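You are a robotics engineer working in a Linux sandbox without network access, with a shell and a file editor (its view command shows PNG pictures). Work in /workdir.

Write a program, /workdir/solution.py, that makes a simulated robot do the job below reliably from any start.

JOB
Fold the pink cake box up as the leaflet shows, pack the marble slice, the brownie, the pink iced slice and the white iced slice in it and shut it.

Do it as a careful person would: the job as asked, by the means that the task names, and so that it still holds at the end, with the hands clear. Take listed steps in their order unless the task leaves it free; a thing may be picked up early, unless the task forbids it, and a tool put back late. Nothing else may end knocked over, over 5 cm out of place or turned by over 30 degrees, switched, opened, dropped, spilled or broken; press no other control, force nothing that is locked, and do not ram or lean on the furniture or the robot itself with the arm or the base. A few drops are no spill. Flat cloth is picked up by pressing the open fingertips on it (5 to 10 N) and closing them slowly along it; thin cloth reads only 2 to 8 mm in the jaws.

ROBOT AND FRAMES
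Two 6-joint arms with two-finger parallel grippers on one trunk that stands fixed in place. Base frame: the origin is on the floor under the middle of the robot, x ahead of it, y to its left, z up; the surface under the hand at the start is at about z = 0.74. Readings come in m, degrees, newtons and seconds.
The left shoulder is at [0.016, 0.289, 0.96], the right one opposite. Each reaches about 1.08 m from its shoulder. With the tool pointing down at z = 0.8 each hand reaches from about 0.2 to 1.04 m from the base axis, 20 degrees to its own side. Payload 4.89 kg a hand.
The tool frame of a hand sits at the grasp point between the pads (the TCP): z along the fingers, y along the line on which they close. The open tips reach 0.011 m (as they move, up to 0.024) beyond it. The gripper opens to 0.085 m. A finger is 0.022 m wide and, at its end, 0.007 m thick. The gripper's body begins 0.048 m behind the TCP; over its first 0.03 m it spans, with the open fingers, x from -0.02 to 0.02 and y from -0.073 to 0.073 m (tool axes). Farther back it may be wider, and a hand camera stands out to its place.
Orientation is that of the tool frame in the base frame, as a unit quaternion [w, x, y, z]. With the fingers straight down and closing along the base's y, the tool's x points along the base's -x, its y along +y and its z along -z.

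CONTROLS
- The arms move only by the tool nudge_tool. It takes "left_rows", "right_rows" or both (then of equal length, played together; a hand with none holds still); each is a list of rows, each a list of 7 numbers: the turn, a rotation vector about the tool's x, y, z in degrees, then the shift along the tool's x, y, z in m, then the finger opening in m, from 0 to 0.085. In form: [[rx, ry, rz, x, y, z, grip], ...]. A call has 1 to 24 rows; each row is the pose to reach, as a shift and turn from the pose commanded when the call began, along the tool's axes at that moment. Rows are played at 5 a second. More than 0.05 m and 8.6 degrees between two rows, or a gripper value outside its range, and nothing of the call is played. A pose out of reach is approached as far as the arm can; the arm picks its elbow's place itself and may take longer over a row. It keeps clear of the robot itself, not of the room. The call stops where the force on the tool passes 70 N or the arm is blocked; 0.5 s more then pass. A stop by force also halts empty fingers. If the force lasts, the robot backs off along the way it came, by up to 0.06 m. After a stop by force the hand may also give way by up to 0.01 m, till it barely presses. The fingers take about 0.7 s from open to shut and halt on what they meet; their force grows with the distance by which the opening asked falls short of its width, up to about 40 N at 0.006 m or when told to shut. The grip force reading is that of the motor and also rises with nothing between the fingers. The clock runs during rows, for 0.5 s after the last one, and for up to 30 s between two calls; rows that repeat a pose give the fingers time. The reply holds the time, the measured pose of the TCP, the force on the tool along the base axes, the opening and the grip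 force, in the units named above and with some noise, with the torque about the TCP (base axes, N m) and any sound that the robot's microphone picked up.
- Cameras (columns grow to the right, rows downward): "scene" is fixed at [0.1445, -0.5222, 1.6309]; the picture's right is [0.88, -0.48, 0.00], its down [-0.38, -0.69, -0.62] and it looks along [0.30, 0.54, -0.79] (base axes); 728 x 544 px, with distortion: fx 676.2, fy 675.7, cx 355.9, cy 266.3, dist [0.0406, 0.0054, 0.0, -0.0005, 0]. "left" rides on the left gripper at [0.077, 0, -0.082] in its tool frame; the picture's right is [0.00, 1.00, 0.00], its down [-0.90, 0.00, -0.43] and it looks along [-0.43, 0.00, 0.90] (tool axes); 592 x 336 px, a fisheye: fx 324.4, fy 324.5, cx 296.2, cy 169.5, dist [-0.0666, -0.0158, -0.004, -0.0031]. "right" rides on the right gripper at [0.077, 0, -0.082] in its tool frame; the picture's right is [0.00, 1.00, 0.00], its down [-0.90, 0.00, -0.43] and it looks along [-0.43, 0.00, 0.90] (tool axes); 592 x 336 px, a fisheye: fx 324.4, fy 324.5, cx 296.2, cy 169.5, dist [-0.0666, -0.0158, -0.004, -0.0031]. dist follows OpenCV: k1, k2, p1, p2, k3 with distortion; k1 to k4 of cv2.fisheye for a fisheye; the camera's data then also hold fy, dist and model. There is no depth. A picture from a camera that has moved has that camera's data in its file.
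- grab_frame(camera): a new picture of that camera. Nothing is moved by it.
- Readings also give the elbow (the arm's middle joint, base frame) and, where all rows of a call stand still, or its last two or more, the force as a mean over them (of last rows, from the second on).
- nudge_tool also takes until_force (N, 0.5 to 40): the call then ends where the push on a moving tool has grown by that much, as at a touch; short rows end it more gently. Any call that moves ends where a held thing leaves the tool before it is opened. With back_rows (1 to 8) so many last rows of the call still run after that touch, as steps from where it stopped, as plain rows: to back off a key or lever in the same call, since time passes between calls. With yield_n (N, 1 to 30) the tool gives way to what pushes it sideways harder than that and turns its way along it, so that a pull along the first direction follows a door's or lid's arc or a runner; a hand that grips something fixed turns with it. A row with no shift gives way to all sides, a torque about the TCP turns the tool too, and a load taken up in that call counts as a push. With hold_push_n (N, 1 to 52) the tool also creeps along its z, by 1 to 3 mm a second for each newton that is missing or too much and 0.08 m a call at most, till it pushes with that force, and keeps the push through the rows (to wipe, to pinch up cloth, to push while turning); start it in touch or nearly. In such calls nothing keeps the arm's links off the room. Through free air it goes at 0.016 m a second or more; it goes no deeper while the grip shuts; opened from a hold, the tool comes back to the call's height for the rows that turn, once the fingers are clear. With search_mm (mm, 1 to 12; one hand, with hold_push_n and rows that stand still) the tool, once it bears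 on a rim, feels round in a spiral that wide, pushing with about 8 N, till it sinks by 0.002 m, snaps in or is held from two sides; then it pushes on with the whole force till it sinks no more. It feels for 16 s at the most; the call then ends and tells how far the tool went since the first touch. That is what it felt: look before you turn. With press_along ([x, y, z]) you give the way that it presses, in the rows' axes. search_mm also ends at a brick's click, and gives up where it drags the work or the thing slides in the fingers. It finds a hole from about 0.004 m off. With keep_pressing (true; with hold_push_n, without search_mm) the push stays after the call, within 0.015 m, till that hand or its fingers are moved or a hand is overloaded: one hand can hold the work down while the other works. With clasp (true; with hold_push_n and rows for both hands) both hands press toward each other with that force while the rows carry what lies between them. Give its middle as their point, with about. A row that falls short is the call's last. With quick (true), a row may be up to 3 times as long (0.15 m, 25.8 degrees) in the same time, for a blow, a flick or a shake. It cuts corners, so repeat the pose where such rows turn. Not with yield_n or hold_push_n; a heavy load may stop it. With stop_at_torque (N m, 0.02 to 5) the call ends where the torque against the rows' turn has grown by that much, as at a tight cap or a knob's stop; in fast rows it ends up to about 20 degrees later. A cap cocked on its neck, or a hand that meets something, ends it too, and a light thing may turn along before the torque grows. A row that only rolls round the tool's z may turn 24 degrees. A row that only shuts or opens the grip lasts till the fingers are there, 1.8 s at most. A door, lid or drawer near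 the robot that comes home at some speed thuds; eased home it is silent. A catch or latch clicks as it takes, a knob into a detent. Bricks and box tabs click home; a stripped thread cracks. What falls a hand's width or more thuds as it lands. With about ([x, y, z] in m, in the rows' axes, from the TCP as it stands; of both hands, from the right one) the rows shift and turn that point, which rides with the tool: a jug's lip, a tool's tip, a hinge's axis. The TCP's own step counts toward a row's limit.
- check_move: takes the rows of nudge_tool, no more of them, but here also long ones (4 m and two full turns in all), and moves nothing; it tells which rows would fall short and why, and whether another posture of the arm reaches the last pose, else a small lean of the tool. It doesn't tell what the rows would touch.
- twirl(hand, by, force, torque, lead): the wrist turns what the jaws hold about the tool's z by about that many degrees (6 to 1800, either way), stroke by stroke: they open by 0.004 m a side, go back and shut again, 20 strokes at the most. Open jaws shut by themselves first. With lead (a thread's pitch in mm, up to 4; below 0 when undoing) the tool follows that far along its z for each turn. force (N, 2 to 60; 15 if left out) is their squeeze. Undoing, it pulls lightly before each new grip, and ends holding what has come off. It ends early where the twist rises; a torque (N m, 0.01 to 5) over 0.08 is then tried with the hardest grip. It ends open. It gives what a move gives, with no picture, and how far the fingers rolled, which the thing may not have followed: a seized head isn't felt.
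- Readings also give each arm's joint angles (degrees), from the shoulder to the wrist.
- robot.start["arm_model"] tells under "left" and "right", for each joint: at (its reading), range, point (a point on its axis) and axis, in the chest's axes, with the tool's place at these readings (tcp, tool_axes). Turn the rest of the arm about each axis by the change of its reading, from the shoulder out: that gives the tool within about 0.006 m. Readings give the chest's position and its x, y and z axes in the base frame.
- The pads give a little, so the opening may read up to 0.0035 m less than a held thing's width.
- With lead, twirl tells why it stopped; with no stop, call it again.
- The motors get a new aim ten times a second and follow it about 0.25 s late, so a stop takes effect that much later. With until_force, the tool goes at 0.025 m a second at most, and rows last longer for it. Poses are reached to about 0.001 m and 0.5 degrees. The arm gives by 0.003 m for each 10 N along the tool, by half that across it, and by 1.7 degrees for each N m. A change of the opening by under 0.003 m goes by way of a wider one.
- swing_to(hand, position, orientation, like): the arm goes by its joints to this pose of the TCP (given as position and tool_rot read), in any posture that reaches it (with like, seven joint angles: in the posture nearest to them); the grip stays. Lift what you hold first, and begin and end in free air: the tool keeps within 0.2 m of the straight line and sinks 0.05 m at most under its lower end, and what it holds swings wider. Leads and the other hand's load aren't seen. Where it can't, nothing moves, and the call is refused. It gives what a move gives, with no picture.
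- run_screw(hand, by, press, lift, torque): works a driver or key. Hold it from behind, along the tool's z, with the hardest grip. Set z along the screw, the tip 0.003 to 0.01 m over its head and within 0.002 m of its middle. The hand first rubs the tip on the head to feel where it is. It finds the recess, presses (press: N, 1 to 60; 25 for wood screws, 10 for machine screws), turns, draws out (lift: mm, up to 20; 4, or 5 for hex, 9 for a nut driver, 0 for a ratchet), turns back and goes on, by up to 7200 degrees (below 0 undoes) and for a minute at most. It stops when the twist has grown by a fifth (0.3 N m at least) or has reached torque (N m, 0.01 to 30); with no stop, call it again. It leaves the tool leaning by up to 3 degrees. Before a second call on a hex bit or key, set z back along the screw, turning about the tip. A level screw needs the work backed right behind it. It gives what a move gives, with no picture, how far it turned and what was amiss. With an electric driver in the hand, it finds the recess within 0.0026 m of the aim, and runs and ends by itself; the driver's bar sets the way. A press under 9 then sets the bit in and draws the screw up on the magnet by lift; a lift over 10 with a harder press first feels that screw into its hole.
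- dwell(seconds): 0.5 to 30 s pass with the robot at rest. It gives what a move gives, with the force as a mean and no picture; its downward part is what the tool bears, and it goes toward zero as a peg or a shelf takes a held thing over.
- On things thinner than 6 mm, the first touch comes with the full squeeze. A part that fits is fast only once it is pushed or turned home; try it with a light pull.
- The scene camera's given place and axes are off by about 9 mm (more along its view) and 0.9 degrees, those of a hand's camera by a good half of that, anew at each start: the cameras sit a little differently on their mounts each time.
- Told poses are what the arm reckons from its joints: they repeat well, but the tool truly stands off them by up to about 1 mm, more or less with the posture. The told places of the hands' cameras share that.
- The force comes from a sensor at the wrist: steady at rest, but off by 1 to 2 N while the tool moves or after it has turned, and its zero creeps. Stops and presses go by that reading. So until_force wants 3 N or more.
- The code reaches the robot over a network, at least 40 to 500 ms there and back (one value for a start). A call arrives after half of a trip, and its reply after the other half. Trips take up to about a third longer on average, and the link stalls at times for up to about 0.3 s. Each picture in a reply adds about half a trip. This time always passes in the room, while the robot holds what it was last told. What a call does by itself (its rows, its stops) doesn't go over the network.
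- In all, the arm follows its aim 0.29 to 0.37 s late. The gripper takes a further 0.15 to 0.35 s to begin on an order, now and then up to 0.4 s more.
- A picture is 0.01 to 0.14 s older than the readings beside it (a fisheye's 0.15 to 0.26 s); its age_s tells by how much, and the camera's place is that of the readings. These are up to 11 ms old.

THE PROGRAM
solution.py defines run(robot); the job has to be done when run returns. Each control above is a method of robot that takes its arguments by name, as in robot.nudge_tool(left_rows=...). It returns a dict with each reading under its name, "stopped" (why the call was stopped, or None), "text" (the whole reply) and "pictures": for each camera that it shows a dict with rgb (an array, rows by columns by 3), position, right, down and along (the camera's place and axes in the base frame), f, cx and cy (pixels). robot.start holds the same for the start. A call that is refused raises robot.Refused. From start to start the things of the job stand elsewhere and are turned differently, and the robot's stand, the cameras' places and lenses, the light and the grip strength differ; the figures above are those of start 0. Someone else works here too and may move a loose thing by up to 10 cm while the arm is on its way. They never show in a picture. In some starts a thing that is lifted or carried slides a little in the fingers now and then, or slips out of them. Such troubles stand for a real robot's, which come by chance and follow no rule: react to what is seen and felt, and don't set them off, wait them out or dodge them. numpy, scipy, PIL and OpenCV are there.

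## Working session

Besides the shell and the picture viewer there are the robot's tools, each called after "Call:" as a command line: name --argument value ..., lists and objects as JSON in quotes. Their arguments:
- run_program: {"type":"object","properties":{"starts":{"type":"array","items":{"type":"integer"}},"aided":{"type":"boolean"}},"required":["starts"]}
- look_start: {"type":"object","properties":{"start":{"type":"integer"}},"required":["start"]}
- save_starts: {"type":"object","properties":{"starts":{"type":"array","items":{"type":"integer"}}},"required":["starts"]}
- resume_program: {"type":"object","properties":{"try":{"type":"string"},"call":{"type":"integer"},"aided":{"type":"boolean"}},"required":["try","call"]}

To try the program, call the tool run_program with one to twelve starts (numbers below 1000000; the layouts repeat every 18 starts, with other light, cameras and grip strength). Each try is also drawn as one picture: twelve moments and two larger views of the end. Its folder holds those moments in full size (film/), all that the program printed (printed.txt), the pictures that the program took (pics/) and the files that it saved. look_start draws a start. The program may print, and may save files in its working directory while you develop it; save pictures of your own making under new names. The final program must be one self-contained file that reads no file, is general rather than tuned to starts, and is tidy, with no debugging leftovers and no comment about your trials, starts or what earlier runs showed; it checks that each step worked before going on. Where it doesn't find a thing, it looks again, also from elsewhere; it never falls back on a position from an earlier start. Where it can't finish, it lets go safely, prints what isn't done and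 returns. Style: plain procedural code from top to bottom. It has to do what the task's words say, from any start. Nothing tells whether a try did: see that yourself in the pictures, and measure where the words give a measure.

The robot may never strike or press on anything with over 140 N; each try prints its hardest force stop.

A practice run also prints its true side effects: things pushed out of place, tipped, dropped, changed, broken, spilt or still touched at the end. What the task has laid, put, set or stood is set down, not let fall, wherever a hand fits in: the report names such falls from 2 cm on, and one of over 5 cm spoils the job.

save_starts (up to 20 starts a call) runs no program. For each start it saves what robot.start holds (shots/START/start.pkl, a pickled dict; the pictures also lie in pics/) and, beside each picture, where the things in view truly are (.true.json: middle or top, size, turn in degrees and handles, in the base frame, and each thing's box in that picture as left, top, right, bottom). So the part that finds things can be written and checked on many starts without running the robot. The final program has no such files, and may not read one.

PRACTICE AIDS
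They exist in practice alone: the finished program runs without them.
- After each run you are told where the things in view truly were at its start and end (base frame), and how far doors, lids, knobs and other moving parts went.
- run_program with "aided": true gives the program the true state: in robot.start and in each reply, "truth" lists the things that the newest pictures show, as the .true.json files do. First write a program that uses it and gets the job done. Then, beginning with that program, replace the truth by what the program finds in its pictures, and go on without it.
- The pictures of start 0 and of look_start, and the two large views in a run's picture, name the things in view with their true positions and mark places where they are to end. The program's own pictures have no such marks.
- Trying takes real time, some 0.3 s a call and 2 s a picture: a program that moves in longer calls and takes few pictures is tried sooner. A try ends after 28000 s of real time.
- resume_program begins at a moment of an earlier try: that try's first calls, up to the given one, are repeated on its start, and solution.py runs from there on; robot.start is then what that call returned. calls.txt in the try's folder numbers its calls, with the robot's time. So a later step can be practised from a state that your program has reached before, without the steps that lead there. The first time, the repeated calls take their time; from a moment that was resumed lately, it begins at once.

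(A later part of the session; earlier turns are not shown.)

```bash
cd /workdir/dev; ls; wc -l motion.py vision.py vision2.py look.py fold.py pack.py main.py dbg.py; cat b.sh; cat main.py
```

```text
_res.py
b.sh
cam.py
dbg.py
e1.py
e2.py
e3.py
e4.py
fl.sh
fold.py
fold1.py
fold2.py
grip_view.py
lay.py
lib0.py
look.py
m1.py
m2.py
m2k.py
m3.py
m4.py
main.py
mk.sh
mock.py
mockrun.py
motion.py
old
pack.py
pic.py
res.py
st1.py
st2.py
sub.py
sv.py
t1.py
t10.py
t2.py
t3.py
t4.py
t5.py
t6.py
t7.py
t8.py
t9.py
vision.py
vision2.py
  229 motion.py
  187 vision.py
   86 vision2.py
   75 look.py
  325 fold.py
  105 pack.py
  105 main.py
   80 dbg.py
 1192 total
./mk.sh motion.py vision.py vision2.py look.py fold.py pack.py main.py "$@"


def in_place(name):
    low, high = ANGLES[name.removeprefix("left ").removeprefix("right ")][1:]
    return low <= state["bend"][name] <= high


def fold(names, step, *arguments):
    """Does a folding step and looks whether its panels stand as they should; if not, again with more over-folding."""
    for extra in (0, 8, 16):
        attempt(step, *arguments, extra)
        inspect({name: ANGLES[name.removeprefix("left ").removeprefix("right ")][0] for name in names})
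        if all(in_place(name) for name in names):
            return
    raise Trouble("the " + " and ".join(name for name in names if not in_place(name)) + " did not stay in place")


def find_things():
    find_blank()
    for x, y in ((0.45, -0.26), (0.45, -0.38), (0.36, -0.2), (0.58, -0.2)):
        view, = look_from(right=[room_pose("right", x, y, 0.28)])
        places = {name: find_slice(view, name, (x, y + 0.05), 0.22) for name in SLICES}
        state["slices"] = {name: place for name, place in places.items() if place is not None}
        if len(state["slices"]) >= 3:
            state["tray"] = np.mean(list(state["slices"].values()), axis=0)[:2]
            return
    raise Trouble("the slices were not found")


def make_room():
    """Slides the blank to lie square, wholly on the table and clear of the leaflet and the tray."""
    views = calibrate()
    turned = next(iter(state["slices"].values()))[2]
    y = max(0.14, state["tray"][1] + TRAY_HALF_LENGTH * abs(sin(turned)) + TRAY_HALF_WIDTH * abs(cos(turned)) + 0.195)
    feet = [foot for foot in (find_leaflet(view, y) for view in views) if foot]
    if not feet:
        raise Trouble("the leaflet's foot was not found")
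    goal = np.array([np.median(feet) - FLAP_HINGE - FLAP - 0.05, y, 0.0])
    for _ in range(5):
        if (np.abs(state["box"] - goal) < (0.012, 0.015, 4)).all():
            return
        attempt(slide_blank, goal)
        inspect()
    raise Trouble("the blank could not be slid clear")


def lock_front():
    """Once the front wall has locked, it holds the sides and the front ears square."""
    held = [*FRONT[1:], *[hand + part for hand in HANDS for part in (" side", " front ear")]]
    for _ in range(4):
        if attempt(fold_front):
            state["bend"].update(dict.fromkeys(held, 90.0))
            state["fixed"] = set(held)
            inspect({"front wall": 90})
            if in_place("front wall"):
                state["bend"]["front wall"] = 90.0
                state["fixed"].add("front wall")
                return
        state["fixed"] = set()
        inspect(dict(zip(FRONT, (30, 20, 35))))
    raise Trouble("the front wall did not lock")


def fold_box():
    inspect()
    for hand in HANDS:
        fold([hand + " side"], fold_side, hand)
    for hand in HANDS:
        fold([hand + " front ear", hand + " back ear"], fold_ears, hand)
    lock_front()
    fold(["back wall"], raise_back)
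    for hand in HANDS:
        fold([hand + " wing"], fold_wing, hand)
    fold(["flap"], fold_flap)


def pack_box():
    move(left=[watching("left", 0.14)])
    for name, v in zip(SLICES, (0.0645, 0.0215, -0.0215, -0.0645)):
        pack(name, v)
    inspect()


def shut_box():
    for _ in range(3):
        attempt(shut_lid)
        inspect({"back wall": 88, "lid": 92, "flap": 87})
        if state["bend"]["back wall"] + state["bend"]["lid"] > 174 and state["bend"]["back wall"] > 82:
            return
    raise Trouble("the lid did not stay shut")


def run(robot):
    begin(robot)
    steps = [("find the box and the slices", find_things), ("make room for the box", make_room), ("fold the box", fold_box),
             ("pack the slices", pack_box), ("shut the box", shut_box)]
    try:
        while steps:
            steps[0][1]()
            steps.pop(0)
    except (Trouble, robot.Refused) as trouble:
        print(f"Stopped: {trouble}. Not done: {', '.join(words for words, _ in steps)}.")
        with suppress(Trouble, robot.Refused):
            let_go()
            move(**{hand: [raised(state["aim"][hand], 0.2)] for hand in HANDS})
```

```bash
cd /workdir/dev; cat motion.py
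```

```text
import re
from contextlib import suppress
from itertools import cycle

import cv2
import numpy as np
from scipy.ndimage import median_filter
from scipy.optimize import least_squares
from scipy.spatial.transform import Rotation

HANDS = ("left", "right")
SIDE = {"left": 1.0, "right": -1.0}
OTHER = {"left": "right", "right": "left"}
UP = np.array([0.0, 0.0, 1.0])
TABLE = 0.74
CARD = 0.0015
HOLD_FORCE = 30.0
GIVE = np.array([0.00015, 0.00015, 0.0003])
TIP_HALF_WIDTH = 0.011
PAD = 0.0065
OPEN = 0.085

# The blank, in the box's frame.
HALF_DEPTH, HALF_WIDTH, WALL = 0.0645, 0.096, 0.0522
EAR_HINGE, EAR = 0.0625, {"front": 0.0602, "back": 0.0563}
WALL_TOP, INNER_WALL = 0.0045, 0.0522
LID, LID_HALF_WIDTH, WING, FLAP = 0.1223, 0.0925, 0.0445, 0.0448
LID_HINGE = HALF_DEPTH + WALL
FLAP_HINGE = LID_HINGE + LID
FRONT = ("front wall", "wall top", "inner wall")
END = {"front": -1.0, "back": 1.0}
PINKNESS, PINK = np.float32([1, -1.7, 0.7]), 0.17

# For each panel: the angle at which it comes to rest once folded, and the least and the most that will do.
ANGLES = {"side": (82, 74, 100), "front ear": (81, 68, 120), "back ear": (88, 78, 120), "front wall": (90, 82, 98),
          "wing": (94, 89, 112), "flap": (67, 52, 90),
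          "back wall": (45, 24, 100)}

SLICES = ("marble slice", "brownie", "pink iced slice", "white iced slice")
SLICE_LENGTH, SLICE_WIDTH, SLICE_HEIGHT = 0.06, 0.034, 0.023
TRAY_FLOOR, TRAY_HALF_LENGTH, TRAY_HALF_WIDTH = TABLE + 0.004, 0.105, 0.095
GRIP_HEIGHT, SLICE_GRIP = 0.007, 0.057

state = {}


class Trouble(Exception):
    """A step did not work."""


class Blocked(Trouble):
    """A hand met something in its way."""


def sin(degrees):
    return np.sin(np.radians(degrees))


def cos(degrees):
    return np.cos(np.radians(degrees))


def turn(axis, degrees):
    axis = np.asarray(axis, float)
    return cv2.Rodrigues(axis / np.linalg.norm(axis) * np.radians(degrees))[0]


def measured(hand):
    reply = state["reply"]
    w, x, y, z = reply[hand + "_tool_rot"]
    return np.array(reply[hand + "_position"], float), Rotation.from_quat([x, y, z, w]).as_matrix()


def begin(robot):
    state.clear()
    state.update(robot=robot, reply=robot.start, aim={}, heard="", box=np.zeros(3), fixed=set())
    state.update(bend=dict.fromkeys(PANELS, 0.0), mount={hand: np.zeros(6) for hand in HANDS})
    for hand in HANDS:
        state["aim"][hand] = measured(hand) + (float(np.clip(robot.start[hand + "_gripper_width"], 0, 0.085)),)


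def between(a, b, step=0.045, angle=8.4):
    """Poses from a to b, each at most one row apart."""
    spin = Rotation.from_matrix(a[1].T @ b[1]).as_rotvec()
    count = max(1, int(np.ceil(max(np.linalg.norm(b[0] - a[0]) / step, np.degrees(np.linalg.norm(spin)) / angle) - 1e-6)))
    return [(a[0] + (b[0] - a[0]) * k / count, a[1] @ Rotation.from_rotvec(spin * k / count).as_matrix(), b[2])
            for k in range(1, count + 1)]


def rows_from(start, poses):
    return [[float(x) for x in (*np.degrees(Rotation.from_matrix(start[1].T @ rot).as_rotvec()),
                                *(start[1].T @ (place - start[0])), grip)] for place, rot, grip in poses]


def unloaded(hand, pose):
    """The pose asked of a hand that has crept on until it pushes."""
    _, rot, grip = pose
    return measured(hand)[0] - rot @ (GIVE * (rot.T @ np.array(state["reply"][hand + "_ft_force"]))), rot, grip


def move(step=0.045, until_force=None, push=None, **ways):
    """Takes one hand or both through their poses. With until_force, tells whether they got to the end without a touch."""
    paths = {}
    for hand, poses in ways.items():
        paths[hand] = []
        for a, b in zip([state["aim"][hand]] + poses, poses):
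            paths[hand] += between(a, b, step)
    count = max(len(path) for path in paths.values())
    options = {name: value for name, value in (("until_force", until_force), ("hold_push_n", push)) if value}
    for first in range(0, count, 24):
        parts = {hand: (path + [path[-1]] * (count - len(path)))[first:first + 24] for hand, path in paths.items()}
        reply = state["robot"].nudge_tool(**{hand + "_rows": rows_from(state["aim"][hand], part)
                                             for hand, part in parts.items()}, **options)
        state["reply"] = reply
        state["heard"] += reply["text"]
        for hand, part in parts.items():
            state["aim"][hand] = part[-1]
            free = np.linalg.norm(reply[hand + "_ft_force"]) < 4.5
            settled = len(part) > 2 and np.allclose(part[-1][0], part[-3][0])
            if push:
                state["aim"][hand] = unloaded(hand, part[-1])
            elif free and (settled or np.linalg.norm(measured(hand)[0] - part[-1][0]) > 0.002):
                state["aim"][hand] = (measured(hand)[0], *part[-1][1:])
            if reply["stopped"]:
                start, last = measured(hand), part[-1]
                state["aim"][hand] = (start[0], last[1] if until_force else start[1], last[2])
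        if reply["stopped"]:
            if until_force:
                return False
            if "left the tool" not in reply["stopped"]:
                raise Blocked(reply["stopped"])
            row = first + int(re.search(r"row (\d+)", reply["stopped"])[1])
            return move(step, None, push, **{hand: path[min(row, len(path)) - 1:] for hand, path in paths.items()})
    return True


def go(hand, *poses, **options):
    return move(**{hand: list(poses)}, **options)


def wait(seconds):
    state["reply"] = state["robot"].dwell(seconds=seconds)
    state["heard"] += state["reply"]["text"]


def shifted(pose, shift):
    return pose[0] + shift, pose[1], pose[2]


def tip_reach(grip):
    """How far the fingertips stand beyond the TCP at this opening."""
    return np.sqrt(0.05715 ** 2 - (grip / 2 - 0.0055) ** 2) - 0.0329


def box_axes():
    return turn(UP, state["box"][2])


def in_room(point):
    """From the box's frame (u to the lid, v to the left, z up from the table) to the base frame."""
    return np.array([*state["box"][:2], TABLE]) + box_axes() @ np.asarray(point, float)


def in_box(point):
    return box_axes().T @ (point - in_room((0, 0, 0)))


def tool(hand, tip, yaw=None, lean=(0, 0), grip=0.0):
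    """Pose with the fingertips' middle at tip (box frame). At yaw 0 the camera stands toward the box's front; without a
    yaw, toward the hand's own side. lean: degrees by which the wrist is off the vertical toward u and v."""
    rot = turn(UP, -90 * SIDE[hand] if yaw is None else yaw) @ np.diag([-1.0, 1.0, -1.0])
    if np.hypot(*lean) > 0:
        rot = turn((-lean[1], lean[0], 0), np.hypot(*lean)) @ rot
    rot = box_axes() @ rot
    return in_room(tip) - rot[:, 2] * tip_reach(grip), rot, grip


def room_pose(hand, x, y, height, yaw=None, grip=OPEN):
    """Like tool, with the fingers straight down, but in the base frame."""
    yaw = -90 * SIDE[hand] if yaw is None else yaw
    return tool(hand, in_box(np.array([x, y, TABLE + height])), yaw - state["box"][2], grip=grip)


def gripping(pose, grip):
    return pose[0], pose[1], grip


def backed(pose, distance):
    return shifted(pose, -pose[1][:, 2] * distance)


def raised(pose, height):
    """The pose straight above, with the fingertips at least so high over the table."""
    tip = pose[0][2] + pose[1][2, 2] * tip_reach(pose[2])
    return shifted(pose, UP * max(0.0, TABLE + height - tip))


def way_over(hand, pose, height=0.09):
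    """Up, across and down to the pose."""
    return [raised(state["aim"][hand], height), raised(pose, height), pose]


def pressing_pose(hand, spot, yaw=None, lean=(0, 0), gap=0.0):
    """Pose in which the lowest corner of the shut fingertips is gap above the flat card."""
    rot = tool(hand, (0, 0, 0), yaw, lean)[1]
    corner = TIP_HALF_WIDTH * abs(rot[2, 0]) + PAD * abs(rot[2, 1])
    return tool(hand, (*spot, CARD + corner + gap), yaw, lean)


def press(hand, way, force, keep=False):
    """Pushes along way (box frame) until the force is there. Tells whether it came."""
    way, options = box_axes() @ way, {"keep_pressing": True} if keep else {}
    for _ in range(3):
        _, rot, grip = state["aim"][hand]
        reply = state["robot"].nudge_tool(**{hand + "_rows": [[0.0] * 6 + [grip]] * 7}, hold_push_n=force,
                                          press_along=[float(x) for x in rot.T @ way], **options)
        state["reply"] = reply
        state["heard"] += reply["text"]
        state["aim"][hand] = unloaded(hand, state["aim"][hand])
        if -way @ reply[hand + "_ft_force"] > 0.72 * force:
            return True
    return False


def press_down(hand, force=HOLD_FORCE):
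    """Pins the card to the table with a hand that is just above it, and keeps it so."""
    press(hand, -UP, force, keep=True)
```

```bash
cd /workdir/dev; cat fold.py
```

```text
def hold(hand, place, force=HOLD_FORCE):
    """Pins the box to the table at place(), while the other hand watches that the box has not been moved."""
    for _ in range(4):
        pose = place()
        go(hand, *way_over(hand, raised(pose, 0.09), 0.2 if state["bend"]["back wall"] > 15 else 0.09))
        if box_stayed(OTHER[hand]):
            go(hand, shifted(pose, UP * 0.012), pose)
            press_down(hand, force)
            if box_stayed(OTHER[hand]):
                return
        inspect()
    raise Trouble("the box could not be held")


def take(hand, place):
    """Pinches the card at place(), while the other hand watches that the box has not been moved."""
    for _ in range(4):
        pose = place()
        ready = gripping(pose, 0.045)
        go(hand, *way_over(hand, backed(ready, 0.07), 0.22))
        if box_stayed(OTHER[hand]):
            go(hand, ready, *[pose] * 4)
            if CARD / 2 < state["reply"][hand + "_gripper_width"] < 0.012:
                return
            release(hand)
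        inspect()
    raise Trouble("the box could not be taken hold of")


def release(hand, opening=0.045):
    opened = gripping(state["aim"][hand], opening)
    go(hand, *[opened] * 3, backed(opened, 0.07))


def hold_flat(hand, spot, lean):
    hold(hand, lambda: pressing_pose(hand, spot, None, lean, 0.001))


def on_wall_top(hand, u, lean):
    return shifted(pressing_pose(hand, (u, SIDE[hand] * 0.05), None, lean), UP * (WALL + 0.003))


def slide_blank(goal):
    """Both hands press on the flat blank and carry it along the table."""
    spots = {"left": (0.185, 0.112), "right": (-0.015, -0.12)}
    move(**{hand: way_over(hand, pressing_pose(hand, spots[hand], gap=0.002), 0.1) for hand in HANDS})
    move(push=14, **{hand: [state["aim"][hand]] * 5 for hand in HANDS})
    start, ways = state["box"], {hand: [] for hand in HANDS}
    steps = int(np.clip((np.hypot(*(goal - start)[:2]) + abs(goal[2] - start[2]) * 0.003) / 0.006, 1, 24))
    for k in range(1, steps + 1):
        state["box"] = start + (goal - start) * k / steps
        for hand in HANDS:
            place, rot, grip = pressing_pose(hand, spots[hand])
            ways[hand].append((np.array([*place[:2], state["aim"][hand][0][2]]), rot, grip))
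    move(push=14, **ways)


def peel(hand, hinge, out, length, yaw=None):
    """Raises a flat panel by friction: the fingertip is pushed against its edge and follows the edge's arc."""
    hinge, out = np.array([*hinge, 0.0]), np.array([*out, 0.0])
    lean = -out[:2] * 1.5
    beside = hinge + out * (length + TIP_HALF_WIDTH + 0.005)
    go(hand, *way_over(hand, tool(hand, beside + UP * 0.003, yaw, lean)))
    go(hand, tool(hand, beside - UP * 0.003, yaw, lean), step=0.001, until_force=3.5)
    go(hand, shifted(state["aim"][hand], -UP * 0.0003))
    press(hand, -out, 10)
    felt = (in_box(measured(hand)[0] + measured(hand)[1][:, 2] * tip_reach(0)) - hinge) @ out - length - TIP_HALF_WIDTH + 0.0005
    state["box"] = state["box"] + box_axes() @ out * np.clip(felt, -0.004, 0.004)
    start, radius = state["aim"][hand], length - 0.0035
    go(hand, *[shifted(start, box_axes() @ (out * radius * (cos(a) - 1) + UP * radius * sin(a)))
               for a in (3, 7, 12, 20, 28, 36, 45)])
    clear = hinge + out * (length + TIP_HALF_WIDTH + 0.0085)
    go(hand, tool(hand, clear + UP * 0.032, yaw), tool(hand, clear + UP * 0.004, yaw))


def crease(hand, name, hinge, out, length, angle, seconds, yaw=None):
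    """Pushes a panel over to angle with the fingers' narrow side, holds it there and lets it back."""
    def at(a):
        if a <= 90:
            reach, height = length * cos(a), max(0.004, length * sin(a) - 0.012 + 0.005 * a / 90)
        else:
            reach, height = (length - 0.007) * cos(a), (length - 0.007) * sin(a) + 0.002 * sin(a - 90)
        return tool(hand, (*np.array(hinge) + np.array(out) * (reach + TIP_HALF_WIDTH), height), yaw)

    start = max(15, state["bend"][name] - 25)
    if start > 15:
        go(hand, *way_over(hand, at(start)))
    else:
        peel(hand, hinge, out, length, yaw)
    go(hand, *[at(a) for a in np.linspace(start, angle, int((angle - start) / 11) + 2)])
    wait(seconds)
    go(hand, *[at(a) for a in np.linspace(angle, 70, 5)[1:]], raised(at(60), length + 0.023))


def fold_side(hand, extra):
    s = SIDE[hand]
    hold_flat(OTHER[hand], (0, -s * 0.04), (0, -s * 25))
    crease(hand, hand + " side", (0, s * HALF_WIDTH), (0, s), WALL, 142 + extra, 6)


def fold_ear(hand, end, angle, seconds):
    """Swings an ear in, past its place, and lets it back. end: 1 at the back, -1 at the front. The finger slides up on
    the way, which keeps the ear's tip off the floor."""
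    s = SIDE[hand]

    def at(a, height=None):
        height = height or np.interp(a, (30, 105), (0.022, 0.036))
        hinge = np.array([end * EAR_HINGE, s * (HALF_WIDTH + np.interp(a, (90, 150), (0.003, 0.009))), height])
        along, outer = np.array([end * cos(a), -s * sin(a), 0]), np.array([end * sin(a), s * cos(a), 0])
        radius = np.interp(a, (0, 90, 150), (0.048, 0.036, 0.038))
        return tool(hand, hinge + along * radius + outer * (TIP_HALF_WIDTH * abs(cos(a)) + 0.016 * abs(sin(a))))

    go(hand, *way_over(hand, at(-18), 0.08), *[at(a) for a in (*np.linspace(0, 75, 6), *np.linspace(90, angle, 5))])
    wait(seconds)
    go(hand, *[at(a, 0.037) for a in np.linspace(angle, 60, 7)[1:]], raised(at(60, 0.037), 0.08))


def fold_ears(hand, extra):
    s = SIDE[hand]
    hold_flat(OTHER[hand], (0, -s * 0.04), (0, -s * 25))
    for name, angle, seconds in (("front", 154, 1), ("back", 163, 3)):
        if not in_place(f"{hand} {name} ear"):
            fold_ear(hand, END[name], angle + extra / 2, seconds + extra / 4)
    outside, upright = (tool(hand, (0, s * (HALF_WIDTH + TIP_HALF_WIDTH + gap), 0.036)) for gap in (0.03, 0.002))
    go(hand, *way_over(hand, outside, 0.08), upright, upright, outside)


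def way(angle):
    """Direction of a front panel that has been raised by this angle."""
    return np.array([-cos(angle), 0, sin(angle)])


def on_inner_wall(wall, bend, distance):
    return (np.array([-HALF_DEPTH, 0, CARD / 2]) + way(wall) * WALL + way(wall + bend / 2) * WALL_TOP
            + way(wall + bend) * distance + way(wall + bend - 90) * CARD / 2)


def leading_finger(spot, normal, spin, lean, grip=0.05):
    """The right hand's finger that is to go inside stands over spot, with its nearest corner in the plane there."""
    axes = box_axes().T @ tool("right", spot, 180 - spin, (lean, 0))[1]
    stand_off = TIP_HALF_WIDTH * abs(axes[:, 0] @ normal) + PAD / 2 * abs(axes[:, 1] @ normal)
    return tool("right", spot + normal * stand_off + axes[:, 1] * (grip + PAD) / 2, 180 - spin, (lean, 0), grip)


def on_edge(wall, bend, depth, lean=0):
    return leading_finger(on_inner_wall(wall, bend, INNER_WALL) - way(90 + lean) * depth, way(lean), 0, lean)


def on_face(wall, bend, distance, spin=90, lean=-12, grip=0.05):
    return leading_finger(on_inner_wall(wall, bend, distance), way(wall + bend - 90), spin, lean, grip)


def raise_front():
    """Creases the inner wall, shovels the fingers in under it and pushes near the crease, which raises the front wall."""
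    ready = shifted(on_edge(0, 12, 0.01), box_axes() @ way(0) * 0.009)
    if sum(state["bend"][name] for name in FRONT) < 20:
        peel("right", (-HALF_DEPTH - WALL - WALL_TOP / 2, 0.0), (-1, 0), INNER_WALL + WALL_TOP / 2, 180)
    else:
        go("right", *way_over("right", ready, 0.13))
    go("right", *[ready] * 4)
    go("right", *[on_edge(*a) for a in ((0, 12, 0.01), (1, 20, 0.012), (2, 30, 0.014), (4, 41, 0.015), (7, 53, 0.016),
                                        (10, 65, 0.017), (12, 76, 0.018))], step=0.007)
    go("right", on_edge(8, 64, 0.025, -16), on_edge(8, 56, 0.031, -28))
    go("right", *[on_face(*a) for a in ((18, 60, 0.021, 0, -24), (27, 62, 0.02, 0, -18), (36, 63, 0.02, 0))], step=0.006)
    go("right", *[on_face(*a) for a in ((43, 64, 0.02, 25), (50, 65, 0.02, 55), (57, 67, 0.021))], step=0.006)


def pinching_front():
    return tool("right", (-HALF_DEPTH + WALL_TOP / 2, 0, 0.013))


def roll_front():
    """Rolls the inner wall down over the ears and pinches it to the front wall. Tells whether the jaws hold both."""
    go("right", *[on_face(*a) for a in ((63, 70, 0.021), (68, 77, 0.022), (71, 87, 0.025))], step=0.005)
    for wall, bend, distance, lean, grip in ((73, 98, 0.03, -12, 0.046), (75, 108, 0.034, -10, 0.04), (78, 116, 0.035, -8, 0.036),
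                                             (85, 124, 0.036, -4, 0.033), (89, 135, 0.036, 0, 0.0295),
                                             (89, 150, 0.036, 0, 0.0225), (89, 165, 0.035, 0, 0.0145)):
        go("right", *[on_face(wall, bend, distance, 90, lean, grip)] * 2)
    go("right", *[pinching_front()] * 4)
    return 0.004 < state["reply"]["right_gripper_width"] < 0.011


def latch_front():
    """The left hand presses on the wall's top while the right pinches and lets go, till the tabs click into their slots."""
    pinch, top = pinching_front(), shifted(pressing_pose("left", (-HALF_DEPTH + 0.003, 0.078), 0, (0, 32)), UP * (WALL + 0.006))
    go("left", raised(state["aim"]["left"], 0.07), tool("left", (0.01, 0.085, 0.08), -45, (8, 30)), shifted(top, UP * 0.015), top)
    press_down("left", 12)
    go("right", *[gripping(pinch, 0.01)] * 3)
    for force in (24, 14, 32, 8):
        press_down("left", force)
        go("right", *[pinch] * 3)
        press_down("left", 46)
        go("right", *[gripping(pinch, 0.025)] * 3)
        if state["heard"].count("click") >= 2:
            break
    go("left", raised(state["aim"]["left"], 0.08), tool("left", (0, 0.17, 0.11)))


def fold_front():
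    """Tells whether the front wall was heard to lock."""
    state["heard"] = ""
    hold_flat("left", (0.042, 0), (32, 0))
    if state["bend"]["front wall"] < 30:
        raise_front()
    else:
        go("right", *way_over("right", on_face(57, 50, 0.021), 0.13))
    if roll_front():
        latch_front()
    else:
        go("right", *[gripping(state["aim"]["right"], 0.05)] * 3)
        go("right", raised(state["aim"]["right"], 0.12))
    return "click" in state["heard"]


def on_panel(name, tip, rot, angles=None):
    """Pose of shut fingers that is given in the flat blank and has moved with a panel. angles: if not as they are now."""
    turned, shift = panel_frames(state["box"], {**state["bend"], **(angles or {})})[name]
    return turned @ (tip - rot[:, 2] * tip_reach(0)) + shift, turned @ rot, 0.0


def pinching(hand, name, spot, slant, angles=None):
    """The jaws reach in over the flap's edge and close on a panel. slant: degrees of the wrist toward the hand's side."""
    s = SIDE[hand]
    across, inward = np.array([-sin(slant), s * cos(slant), 0]), -np.array([cos(slant), s * sin(slant), 0])
    return on_panel(name, np.array([*spot, 0]), np.column_stack([across, np.cross(inward, across), inward]), angles)


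def raise_back(extra):
    """The right hand tips the box by its front wall till the left can take the lid's corner and swing the back wall up."""
    def tipped(degrees):
        pivot, rot = in_room((-HALF_DEPTH, 0, 0)), turn(box_axes()[:, 1], -degrees)
        return pivot + rot @ (pinching_front()[0] - pivot), rot @ pinching_front()[1], 0.0

    def corner(back):
        return pinching("left", "lid", (0.205, 0.052), 58, {"back wall": back, "lid": 0})

    take("right", pinching_front)
    tip = np.linspace(0, max(0.0, 24 - 0.6 * state["bend"]["back wall"]), 5)
    go("right", *map(tipped, tip))
    ready = gripping(corner(36), 0.065)
    go("left", *way_over("left", backed(ready, 0.075), 0.2), ready)
    go("right", *map(tipped, tip[::-1]))
    go("left", *[corner(36)] * 4)
    go("left", *map(corner, np.linspace(36, 90, 10)))
    wait(5 + extra)
    go("left", *map(corner, np.linspace(90, 45, 8)))
    release("left")
    release("right")


def fold_wing(hand, extra):
    """One hand holds the lid while the other gets under the wing's edge, pushes it far over and lets it back."""
    def at(a):
        def toward(angle):
            return np.array([0, s * cos(angle), sin(angle)])

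        lean = np.clip(90 - a, 0, 35)
        corner = WING * toward(a) - np.interp(a, (55, 90), (0.014, 0.008)) * toward(max(a, 55)) + CARD * toward(a - 90)
        rot = turn((-s, 0, 0), lean) @ turn(UP, -90 * s) @ np.diag([-1.0, 1.0, -1.0])
        return on_panel("lid", (0.196, s * LID_HALF_WIDTH, 0) + corner + TIP_HALF_WIDTH * toward(-lean), rot)

    s, holder, angle = SIDE[hand], OTHER[hand], 162 + extra / 2
    spot, slant = ((0.218, 0.0), 0) if holder == "left" else ((0.202, -0.05), 52)
    take(holder, lambda: pinching(holder, "lid", spot, slant))
    start = state["bend"][hand + " wing"] - 20
    go(hand, *way_over(hand, shifted(at(start), box_axes()[:, 1] * s * 0.025), 0.22), at(start))
    go(hand, *map(at, np.linspace(start, angle, 20)))
    wait(5 + extra / 2)
    go(hand, *map(at, np.linspace(angle, 75, 6)), backed(at(75), 0.04))
    release(holder)


def fold_flap(extra):
    """The flap is creased only lightly: its spring against the front wall keeps the lid shut."""
    def at(a):
        return pinching("left", "flap", (FLAP_HINGE + 0.015, 0.0), 0, {"flap": a})

    take("left", lambda: at(state["bend"]["flap"]))
    go("left", *map(at, np.linspace(state["bend"]["flap"], 124 + extra, 16)))
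    wait(2)
    go("left", *map(at, np.linspace(124 + extra, 67, 8)))
    release("left")


def shut_lid():
    """The right hand pins the front wall. The left pushes the lid up from behind, hooks the flap in with one finger while
    the other bears on the lid, and presses the lid home."""
    def rising(slope):
        return way(180 - slope)

    def corner(back, lid):
        return np.array([HALF_DEPTH, 0.03, CARD / 2]) + rising(back) * WALL + rising(back + lid) * LID

    def behind(back):
        return tool("left", corner(back, 0) + (TIP_HALF_WIDTH + 0.001, 0, -0.012), 0)

    def on_lid(back, lid, distance, lean, spin=90, grip=0.0):
        """The rear fingertip's foremost edge touches the lid so far below the flap's crease."""
        normal = rising(back + lid - 90)
        spot = corner(back, lid) - rising(back + lid) * distance + normal * CARD / 2
        if grip:
            return tool("left", spot + rising(180 - lean) * grip / 2, None, (lean, 0), grip)
        edge, tilt = TIP_HALF_WIDTH * cos(spin) + PAD * sin(spin), 180 - back - lid - lean
        return tool("left", spot + (normal * abs(sin(tilt)) - rising(back + lid) * cos(tilt)) * edge, -spin, (lean, 0))

    def tucking(back, lid, flap, grip=0.048, distance=0.024):
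        rear = np.sqrt(grip ** 2 - (distance * sin(flap)) ** 2) - distance * cos(flap)
        return on_lid(back, lid, rear, 180 - back - lid - np.degrees(np.arcsin(distance * sin(flap) / grip)), 90, grip)

    hold("right", lambda: tool("right", (-HALF_DEPTH - 0.0055, -0.045, WALL + CARD + 0.002), 0, (-22, -12)), 20)
    start = min(state["bend"]["back wall"], 60) - 12
    go("left", *way_over("left", behind(start), 0.22))
    go("left", *[behind(back) for back in np.linspace(start, 90, 8)])
    go("left", *[on_lid(90, lid, 0.012, lid * 0.8, 0) for lid in (9, 18, 27, 36, 43, 50)])
    go("left", *[on_lid(90, 50, 0.012, 40, spin) for spin in (30, 60, 90)])
    go("left", *[on_lid(90, 50, 0.028, 38, 90, 0.048)] * 3)
    go("left", *[tucking(*a) for a in ((89, 52, 55), (88, 54, 72), (87, 57, 85))], step=0.01)
    go("left", *[tucking(*a) for a in ((86, 61, 96), (86, 65, 102), (86, 70, 102))], step=0.01)
    go("left", tucking(86, 78, 101), step=0.006)
    go("left", *[on_lid(87, 77, 0.046, lean, 90, 0.06) for lean in (-12, -6, 0, 6, 12)])
    go("left", *[on_lid(*a, 0.046, 15, 90, 0.06) for a in ((88, 82), (89, 87), (90, 92))], step=0.004)
    wait(3)
    go("left", raised(state["aim"]["left"], 0.12))
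```

```bash
cd /workdir/dev; cat vision.py vision2.py look.py
```

```text
def panel(parent, hinge, out, corners):
    """A panel of the flat blank: what it hangs on, a point and the axis of its crease, and points along its outline."""
    corners = np.array([(*corner, 0.0) for corner in corners + corners[:1]])
    outline, along = [], []
    for a, b in zip(corners, corners[1:]):
        count = int(np.linalg.norm(b - a) / 0.005) + 1
        outline += [a + (b - a) * k / count for k in range(count)]
        along += [k > 0 for k in range(count)]
    return dict(parent=parent, hinge=np.array([*hinge, 0.0]), axis=np.cross([*out, 0.0], UP), outline=np.array(outline),
                along=np.array(along))


def strip(parent, near, far, half_width, far_half_width=None):
    far_half_width = far_half_width or half_width
    return panel(parent, (near, 0), (np.sign(far - near), 0),
                 [(near, half_width), (far, far_half_width), (far, -far_half_width), (near, -half_width)])


def blank():
    top = -HALF_DEPTH - WALL
    inner = [(top - WALL_TOP, 0.0935), (-0.1732, 0.0912), (-0.1732, 0.071), (-0.1753, 0.068), (-0.1753, 0.037), (-0.1732, 0.034)]
    panels = {"base": strip(None, -HALF_DEPTH, HALF_DEPTH, HALF_WIDTH),
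              "front wall": strip("base", -HALF_DEPTH, top, HALF_WIDTH),
              "wall top": strip("front wall", top, top - WALL_TOP, LID_HALF_WIDTH),
              "inner wall": panel("wall top", (top - WALL_TOP, 0), (-1, 0), inner + [(u, -v) for u, v in inner[::-1]]),
              "back wall": strip("base", HALF_DEPTH, LID_HINGE, HALF_WIDTH),
              "lid": strip("back wall", LID_HINGE, FLAP_HINGE, LID_HALF_WIDTH),
              "flap": strip("lid", FLAP_HINGE, FLAP_HINGE + FLAP, 0.088, 0.0765)}
    side = [(-EAR_HINGE, HALF_WIDTH), (-EAR_HINGE, HALF_WIDTH + WALL), (EAR_HINGE, HALF_WIDTH + WALL), (EAR_HINGE, HALF_WIDTH)]
    wing = [(0.1225, LID_HALF_WIDTH), (0.124, 0.1015), (0.128, 0.108), (0.1345, 0.1152), (0.141, 0.1207), (0.1535, 0.1287),
            (0.1725, 0.1377), (0.2165, 0.1377), (0.2335, LID_HALF_WIDTH)]
    for hand, s in SIDE.items():
        panels[hand + " side"] = panel("base", (0, s * HALF_WIDTH), (0, s), [(u, s * v) for u, v in side])
        panels[hand + " wing"] = panel("lid", (0, s * LID_HALF_WIDTH), (0, s), [(u, s * v) for u, v in wing])
        for name, end in END.items():
            tip = EAR_HINGE + EAR[name]
            ear = [(EAR_HINGE, 0.098), (tip, 0.098), (tip, 0.137), (tip - 0.0205, 0.1469), (EAR_HINGE, 0.1469)]
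            panels[f"{hand} {name} ear"] = panel(hand + " side", (end * EAR_HINGE, 0), (end, 0), [(end * u, s * v) for u, v in ear])
    return panels


PANELS = blank()
SPLITS = np.cumsum([len(part["outline"]) for part in PANELS.values()])[:-1]
ALONG = np.concatenate([part["along"] for part in PANELS.values()])
CREASED = np.concatenate([np.any([np.abs(np.cross(part["outline"] - other["hinge"], other["axis"])[:, 2]) < 1e-6
                                  for other in PANELS.values() if other is part or other["parent"] == name], axis=0)
                          for name, part in PANELS.items()])


def panel_frames(box, bend):
    """For each panel, the turn and shift that take it from the flat blank to where it stands in the base frame."""
    frames = {None: (turn(UP, box[2]), np.array([box[0], box[1], TABLE + CARD / 2]))}
    for name, part in PANELS.items():
        (rot, shift), fold = frames[part["parent"]], turn(part["axis"], bend[name])
        frames[name] = rot @ fold, shift + rot @ (part["hinge"] - fold @ part["hinge"])
    return frames


def outlines(box, bend):
    """The panels' outlines in the base frame, on both faces of the card."""
    frames, points = panel_frames(box, bend), []
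    for name, part in PANELS.items():
        rot, shift = frames[name]
        points.append(part["outline"] @ rot.T + shift + np.multiply.outer([[-CARD / 2], [CARD / 2]], rot[:, 2]))
    return np.concatenate(points, axis=1)


def view_of(hand, picture):
    view = dict(picture, hand=hand, sway=np.zeros(6), axes=np.array([picture["right"], picture["down"], picture["along"]]))
    smooth = cv2.GaussianBlur(picture["rgb"].astype(np.float32), (0, 0), 0.8)
    view["pink"] = np.log(smooth + 4) @ PINKNESS
    view["light"] = smooth[..., 1] / np.percentile(smooth[..., 1], 85)
    view["vote"] = np.where(view["pink"] > PINK, 1.0 * (view["light"] > 0.15), -1.0 * (view["light"] > 0.45)).astype(np.float32)
    return view


def project(view, points):
    """Pixels of points (base frame) in a hand camera's fisheye picture."""
    mount = state["mount"][view["hand"]] + view["sway"]
    seen = (points - view["position"]) @ (cv2.Rodrigues(mount[3:])[0] @ view["axes"]).T + mount[:3]
    off = np.hypot(seen[..., 0], seen[..., 1]) + 1e-9
    angle = np.arctan2(off, seen[..., 2])
    near = np.minimum(angle, 1.2)
    radius = near * np.polyval([*view["dist"][::-1], 1], near ** 2) + angle - near
    return seen[..., :2] * (radius / off)[..., None] * (view["f"], view["fy"]) + (view["cx"], view["cy"])


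def sample(image, pixels):
    pixels = pixels.astype(np.float32)
    return cv2.remap(image, pixels[..., 0], pixels[..., 1], cv2.INTER_LINEAR)


def shadow(view, pixels):
    """The part of the picture that the outlines cover."""
    mask = np.zeros(view["pink"].shape, np.uint8)
    for face in pixels:
        for polygon in np.split(np.round(face * 8).astype(np.int32), SPLITS):
            cv2.fillPoly(mask, [polygon], 1, shift=3)
    return mask


def climb(score, start, steps, rounds=5):
    """Pattern search for the best score."""
    best, value = np.array(start, float), score(start)
    for moves in (np.diag(steps) / 2 ** k for k in range(rounds)):
        for _ in range(8):
            before = value
            for step in (*moves, *-moves):
                tried = score(best + step)
                if tried > value:
                    best, value = best + step, tried
            if value == before:
                break
    return best, value


def find_edges(view, points, reach):
    """Looks across the box's expected outline for the step from pink to the table. Gives the points that have one, the
    face of each (cut edges are not pink, so there it is the nearer face), the outward normals and the pixels found."""
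    pixels = project(view, points)
    mask = shadow(view, pixels)
    normal = (np.roll(pixels[0], -1, axis=0) - np.roll(pixels[0], 1, axis=0))[:, ::-1] * (1, -1)
    normal[SPLITS - 1], normal[-1] = normal[SPLITS - 2], normal[-2]
    normal /= np.linalg.norm(normal, axis=1, keepdims=True) + 1e-9
    covered = sample(mask, pixels.mean(axis=0)[:, None] + normal[:, None] * np.array([-5, -3, 3, 5])[:, None])
    normal[covered[:, 2] > 0] *= -1
    index = np.flatnonzero(ALONG & (covered[:, 0] == covered[:, 1]) & (covered[:, 2] == covered[:, 3]) & (covered[:, 1] != covered[:, 2]))
    if not len(index):
        return index, index, normal[index], normal[index]
    face = np.where(CREASED, (pixels * normal).sum(axis=2).argmax(axis=0),
                    np.linalg.norm(points - view["position"], axis=2).argmin(axis=0))[index]
    normal, start = normal[index], pixels[face, index]
    offsets = np.arange(-reach - 3, reach + 3.1, 0.5)
    lines = start[:, None] + normal[:, None] * offsets[:, None]
    pink, light, rows = sample(view["pink"], lines), sample(view["light"], lines), np.arange(len(index))
    at = (pink[:, 4:-8] + pink[:, 2:-10] - pink[:, 8:-4] - pink[:, 10:-2]).argmax(axis=1) + 6
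    window = pink[rows[:, None], at[:, None] + np.arange(-6, 7)]
    inner, outer = window[:, :2].mean(axis=1), window[:, -2:].mean(axis=1)
    share = np.clip((window - outer[:, None]) / (inner - outer + 1e-6)[:, None], 0, 1)
    found = start + normal * (offsets[at] + (share.sum(axis=1) - 6.5) / 2)[:, None]
    good = (inner - outer > 0.2) & (outer < PINK) & (light[rows, at + 6] > 0.4) & (light[rows, at - 6] > 0.15)
    return index[good], face[good], normal[good], found[good]


def fit_box(views, loose, learn=False):
    """Fits the box's place and the loose panels' angles to the pink outline. loose gives for each panel how far its
    angle may be from what is expected. With learn the cameras' mounts are fitted too, and each view may sway a little
    by itself. Tells how many points of the outline agree."""
    cameras = [*state["mount"].values(), *[view["sway"] for view in views]] if learn else []
    start = np.concatenate([state["box"], [state["bend"][name] for name in loose], *cameras])
    play = np.repeat([0.003, 0.004] * len(HANDS) + [0.0005, 0.0012] * len(views), 3)
    doubt = np.array([0.05, 0.05, 20, *loose.values(), *play])[:len(start)]

    def posed(off):
        values = start + off * doubt
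        state["box"] = values[:3]
        state["bend"].update(zip(loose, values[3:]))
        for camera, value in zip(cameras, values[3 + len(loose):].reshape(-1, 6)):
            camera[:] = value
        return outlines(state["box"], state["bend"])

    def misfit(off):
        points = posed(off)
        return np.concatenate([((project(view, points[face, index]) - found) * normal).sum(axis=1)
                               for view, (index, face, normal, found) in zip(views, edges)] + [off * 0.7])

    off = np.zeros(len(start))
    for reach in (14, 7, 4, 3):
        edges = [find_edges(view, posed(off), reach) for view in views]
        off = least_squares(misfit, off, loss="cauchy", f_scale=reach / 5, diff_step=1e-4, max_nfev=12).x
    return int((np.abs(misfit(off)[:-len(off)]) < 1.2).sum())


def search_box(views, loose, turns):
    """Moves the model until it covers the most pink and the least table."""
    def score(values):
        points = outlines(values[:3], {**state["bend"], **dict(zip(loose, values[3:]))})[1:]
        off = (values[3:] - expected) / list(loose.values())
        return sum((view["vote"] * shadow(view, project(view, points))).sum() for view in views) - 8 * off @ off

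    expected = np.array([state["bend"][name] for name in loose])
    starts = [np.concatenate([state["box"] + (0, 0, degrees), expected]) for degrees in turns]
    best = max((climb(score, start, [0.024, 0.024, 12, *loose.values()]) for start in starts), key=lambda found: found[1])[0]
    state["box"] = best[:3]
    state["bend"].update(zip(loose, best[3:]))


def from_above(view, corner, size, height, step):
    """The picture's log colours, laid out on a level plane: rows along y, columns along x. NaN where it shows nothing."""
    x, y = np.meshgrid(*(np.arange(low, low + length, step) for low, length in zip(corner, size)))
    pixels = project(view, np.stack([x, y, np.full_like(x, height)], axis=-1))
    light = np.log(sample(view["rgb"].astype(np.float32), pixels) + 4)
    light[(pixels < 1).any(axis=-1) | (pixels > np.array(view["pink"].shape[::-1]) - 2).any(axis=-1)] = np.nan
    return light


def likeness_to(name, light, boxed):
    """How much each place looks like this slice (0 to 1), and how yellow it is. boxed: the ground is pink as well."""
    def above(value, low, high):
        return np.clip((value - low) / (high - low), 0, 1)

    light = cv2.GaussianBlur(light, (0, 0), 0.8)
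    around = cv2.resize(median_filter(light[::6, ::6], (19, 19, 1)), light.shape[1::-1])
    red, green, blue = np.moveaxis(light - around, -1, 0)
    dark = np.percentile(light[..., 0], 65) - light[..., 0]
    pink, yellow = light @ PINKNESS, green - blue
    likeness = {"marble slice": above(red - blue, 0.12, 0.4),
                "brownie": above(dark, 0.3, 0.55) * above(-cv2.GaussianBlur(np.maximum(pink, yellow), (0, 0), 2), -0.42, -0.32),
                "pink iced slice": (above(pink + red / 2, 0.48, 0.6) if boxed else above(pink, 0.28, 0.44)) * above(red, -0.3, -0.1),
                "white iced slice": above(1.5 * blue - red / 2, 0.08, 0.24) * above(-pink, -0.3, -0.17)}[name].astype(np.float32)
    return cv2.morphologyEx(likeness, cv2.MORPH_OPEN, cv2.getStructuringElement(cv2.MORPH_ELLIPSE, (15, 15))), yellow


def over_box(place, margin):
    return (np.abs(in_box(np.array([*place[:2], 0]))[:2]) < np.add((HALF_DEPTH, HALF_WIDTH), margin)).all()


def find_slice(view, name, near, reach):
    """Place and turn (x, y, degrees of its length) of a slice that lies within reach of near, or None."""
    step, corner, boxed = 0.001, np.asarray(near[:2]) - reach - 0.06, over_box(near, 0)
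    floor = TABLE + CARD if boxed else TRAY_FLOOR
    light = from_above(view, corner, [2 * reach + 0.12] * 2, floor + SLICE_HEIGHT, step)
    unseen = np.isnan(light[..., 0])
    if unseen.all():
        return None
    light[unseen] = np.median(light[~unseen], axis=0)
    likeness, yellow = likeness_to(name, light, boxed)
    half = np.array([SLICE_LENGTH, SLICE_WIDTH]) / 2 / step
    grid = np.stack(np.meshgrid(np.linspace(-1, 1, 13), np.linspace(-1, 1, 13)), axis=-1)
    rim, normals = np.stack([grid[0], grid[-1], grid[:, 0], grid[:, -1]]), np.array([(0, -1), (0, 1), (-1, 0), (1, 0)])
    below_camera = (np.array(view["position"][:2]) - corner) / step
    slant = (0.003 if "iced" in name else SLICE_HEIGHT) / (view["position"][2] - floor)

    def sides(pose, margins, image=likeness):
        """The image's mean along each side, so far outside it. A side that faces the camera shows its flank too."""
        rot, flank = turn(UP, pose[2])[:2, :2].T, (below_camera - pose[:2]) * slant
        points = np.concatenate([rim * (half + margin) for margin in margins], axis=1) @ rot
        return sample(image, pose[:2] + points + flank * (normals @ rot @ flank > 0)[:, None, None]).mean(axis=1)

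    def score(pose):
        return sides(pose, (-12, -8, -4, -2, -1)).mean() - sides(pose, (1, 2, 4)).mean()

    def is_slice(pose):
        """Whether it has the slice's tone and four sharp edges."""
        top = pose[:2] + (grid * half * 0.7) @ turn(UP, pose[2])[:2, :2].T
        edges = np.linalg.norm(sides(pose, (-3, -2), light) - sides(pose, (2, 3), light), axis=1)
        return ((sample(yellow, top).mean() > 0.25) == (name == "marble slice") and edges.min() > 0.14
                and (sample(light @ PINKNESS, top).mean() > 0.46) == (name == "pink iced slice"))

    blobs = cv2.GaussianBlur(likeness, (0, 0), 11) - cv2.GaussianBlur(likeness, (0, 0), 24)
    blobs[np.hypot(*np.indices(blobs.shape) - (len(blobs) - 1) / 2) > reach / step] = -1
    best, found = 0.0, None
    for _ in range(6 if reach > 0.05 else 2):
        column, row = cv2.minMaxLoc(blobs)[3]
        cv2.circle(blobs, (column, row), 40, -1, -1)
        pose, value = max((climb(score, (column, row, degrees), (4, 4, 16), 6) for degrees in (0, 60, 120)), key=lambda fit: fit[1])
        inside = sides(pose, (-14, -11, -8, -4)).mean()
        contrast = inside - np.minimum(sides(pose, (3, 5)), sides(pose, (14,))).max()
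        if contrast > max(0.5, 0.65 * inside) and contrast + value > best and is_slice(pose):
            best, found = contrast + value, np.array([*corner + pose[:2] * step, pose[2]])
    return found


def find_leaflet(view, y):
    """How far ahead the table is clear along this line: the x of the leaflet's foot, or None."""
    step, first = 0.002, state["box"][0] + 0.25
    light = from_above(view, (first, y - 0.12), (0.3, 0.24), TABLE, step)
    pink = cv2.dilate(np.nan_to_num(light @ PINKNESS), np.ones((5, 7))) > PINK
    lines = cv2.morphologyEx(np.nan_to_num(light[..., 1]), cv2.MORPH_BLACKHAT, np.ones((1, 9))) > 0.13
    share = cv2.dilate((lines & ~pink).astype(np.float32), np.ones((1, 5))).mean(axis=0)
    return first + step * (np.argmax(share > 0.25) + 2) if share.max() > 0.25 else None


def picture(hand):
    return view_of(hand, state["robot"].grab_frame(camera=hand)["pictures"][hand])


def look_from(**ways):
    """Takes the hands along their ways, lets them settle and gives their cameras' views."""
    move(**ways)
    wait(0.5)
    return [picture(hand) for hand in ways]


def watching(hand, aside=0.0):
    """Pose from which the hand's camera sees the whole box."""
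    return tool(hand, (0.05, SIDE[hand] * (0.1 + aside), 0.25), None, (0, SIDE[hand] * (11 + 100 * aside)), OPEN)


def match_box(views, unsure=(), turns=(0,)):
    """Brings the model up to date, both from where it was and from a wide search, and keeps the better. The panels
    named as unsure may stand at any angle. Tells whether the box was made out."""
    loose = {name: 4.0 for name, angle in state["bend"].items() if angle > 5 and name not in state["fixed"]}
    loose.update(dict.fromkeys(unsure, 30.0))
    box, bend, fits = state["box"], dict(state["bend"]), []
    for wide in (False, True):
        state["box"], state["bend"] = box, dict(bend)
        if wide:
            search_box(views, dict.fromkeys(unsure, 30.0), turns)
        fits.append((fit_box(views, loose), state["box"], state["bend"]))
    agreeing, found_box, found_bend = max(fits, key=lambda fit: fit[0])
    seen = agreeing > 45 * len(views)
    found_box[2] = (found_box[2] + 180) % 360 - 180
    state["box"], state["bend"] = (found_box, found_bend) if seen else (box, bend)
    return seen


def inspect(expected=None):
    """Both hands rise and look at the box. expected: the angles that the last step should have given its panels."""
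    state["bend"].update(expected or {})
    for aside in (0.0, 0.1, 0.05):
        views = look_from(**{hand: way_over(hand, watching(hand, aside), 0.2) for hand in HANDS})
        if match_box(views, expected or (), (0,) if aside == 0 else (0, -40, 40)):
            return
    raise Trouble("the box is out of sight")


def box_stayed(hand):
    """Looks with a watching hand whether the box is still where it was."""
    before, bend = state["box"], dict(state["bend"])
    state["fixed"], fixed = set(PANELS), state["fixed"]
    seen = match_box([picture(hand)])
    stayed = seen and np.linalg.norm((state["box"] - before) / (0.004, 0.004, 2.5)) < 1
    state.update(bend=bend, fixed=fixed, box=before if stayed else state["box"])
    return stayed


def find_blank():
    for x, y in ((0.5, 0.24), (0.45, 0.08), (0.55, 0.38), (0.62, 0.15)):
        views = look_from(left=[room_pose("left", x, y, 0.3)], right=[room_pose("right", 0.45, -0.26, 0.28)])
        state["box"] = np.array([x - 0.06, y - 0.06, 0.0])
        if match_box(views[:1], turns=range(0, 360, 40)):
            return
    raise Trouble("the blank was not found")


def calibrate():
    """Learns how the hand cameras sit on their mounts, from views of the flat blank from several sides."""
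    views = []
    for u, height, yaw in ((0.0, 0.17, 0), (-0.05, 0.2, 90), (0.11, 0.17, 140), (0.18, 0.2, 90), (0.05, 0.27, 90)):
        x, y, _ = in_room((u, 0, 0))
        views += look_from(**{hand: [room_pose(hand, x, y + SIDE[hand] * 0.11, height, -SIDE[hand] * yaw)] for hand in HANDS})
    match_box(views)
    if fit_box(views, {}, True) < 60 * len(views):
        raise Trouble("the blank's outline was not made out")
    return views
```

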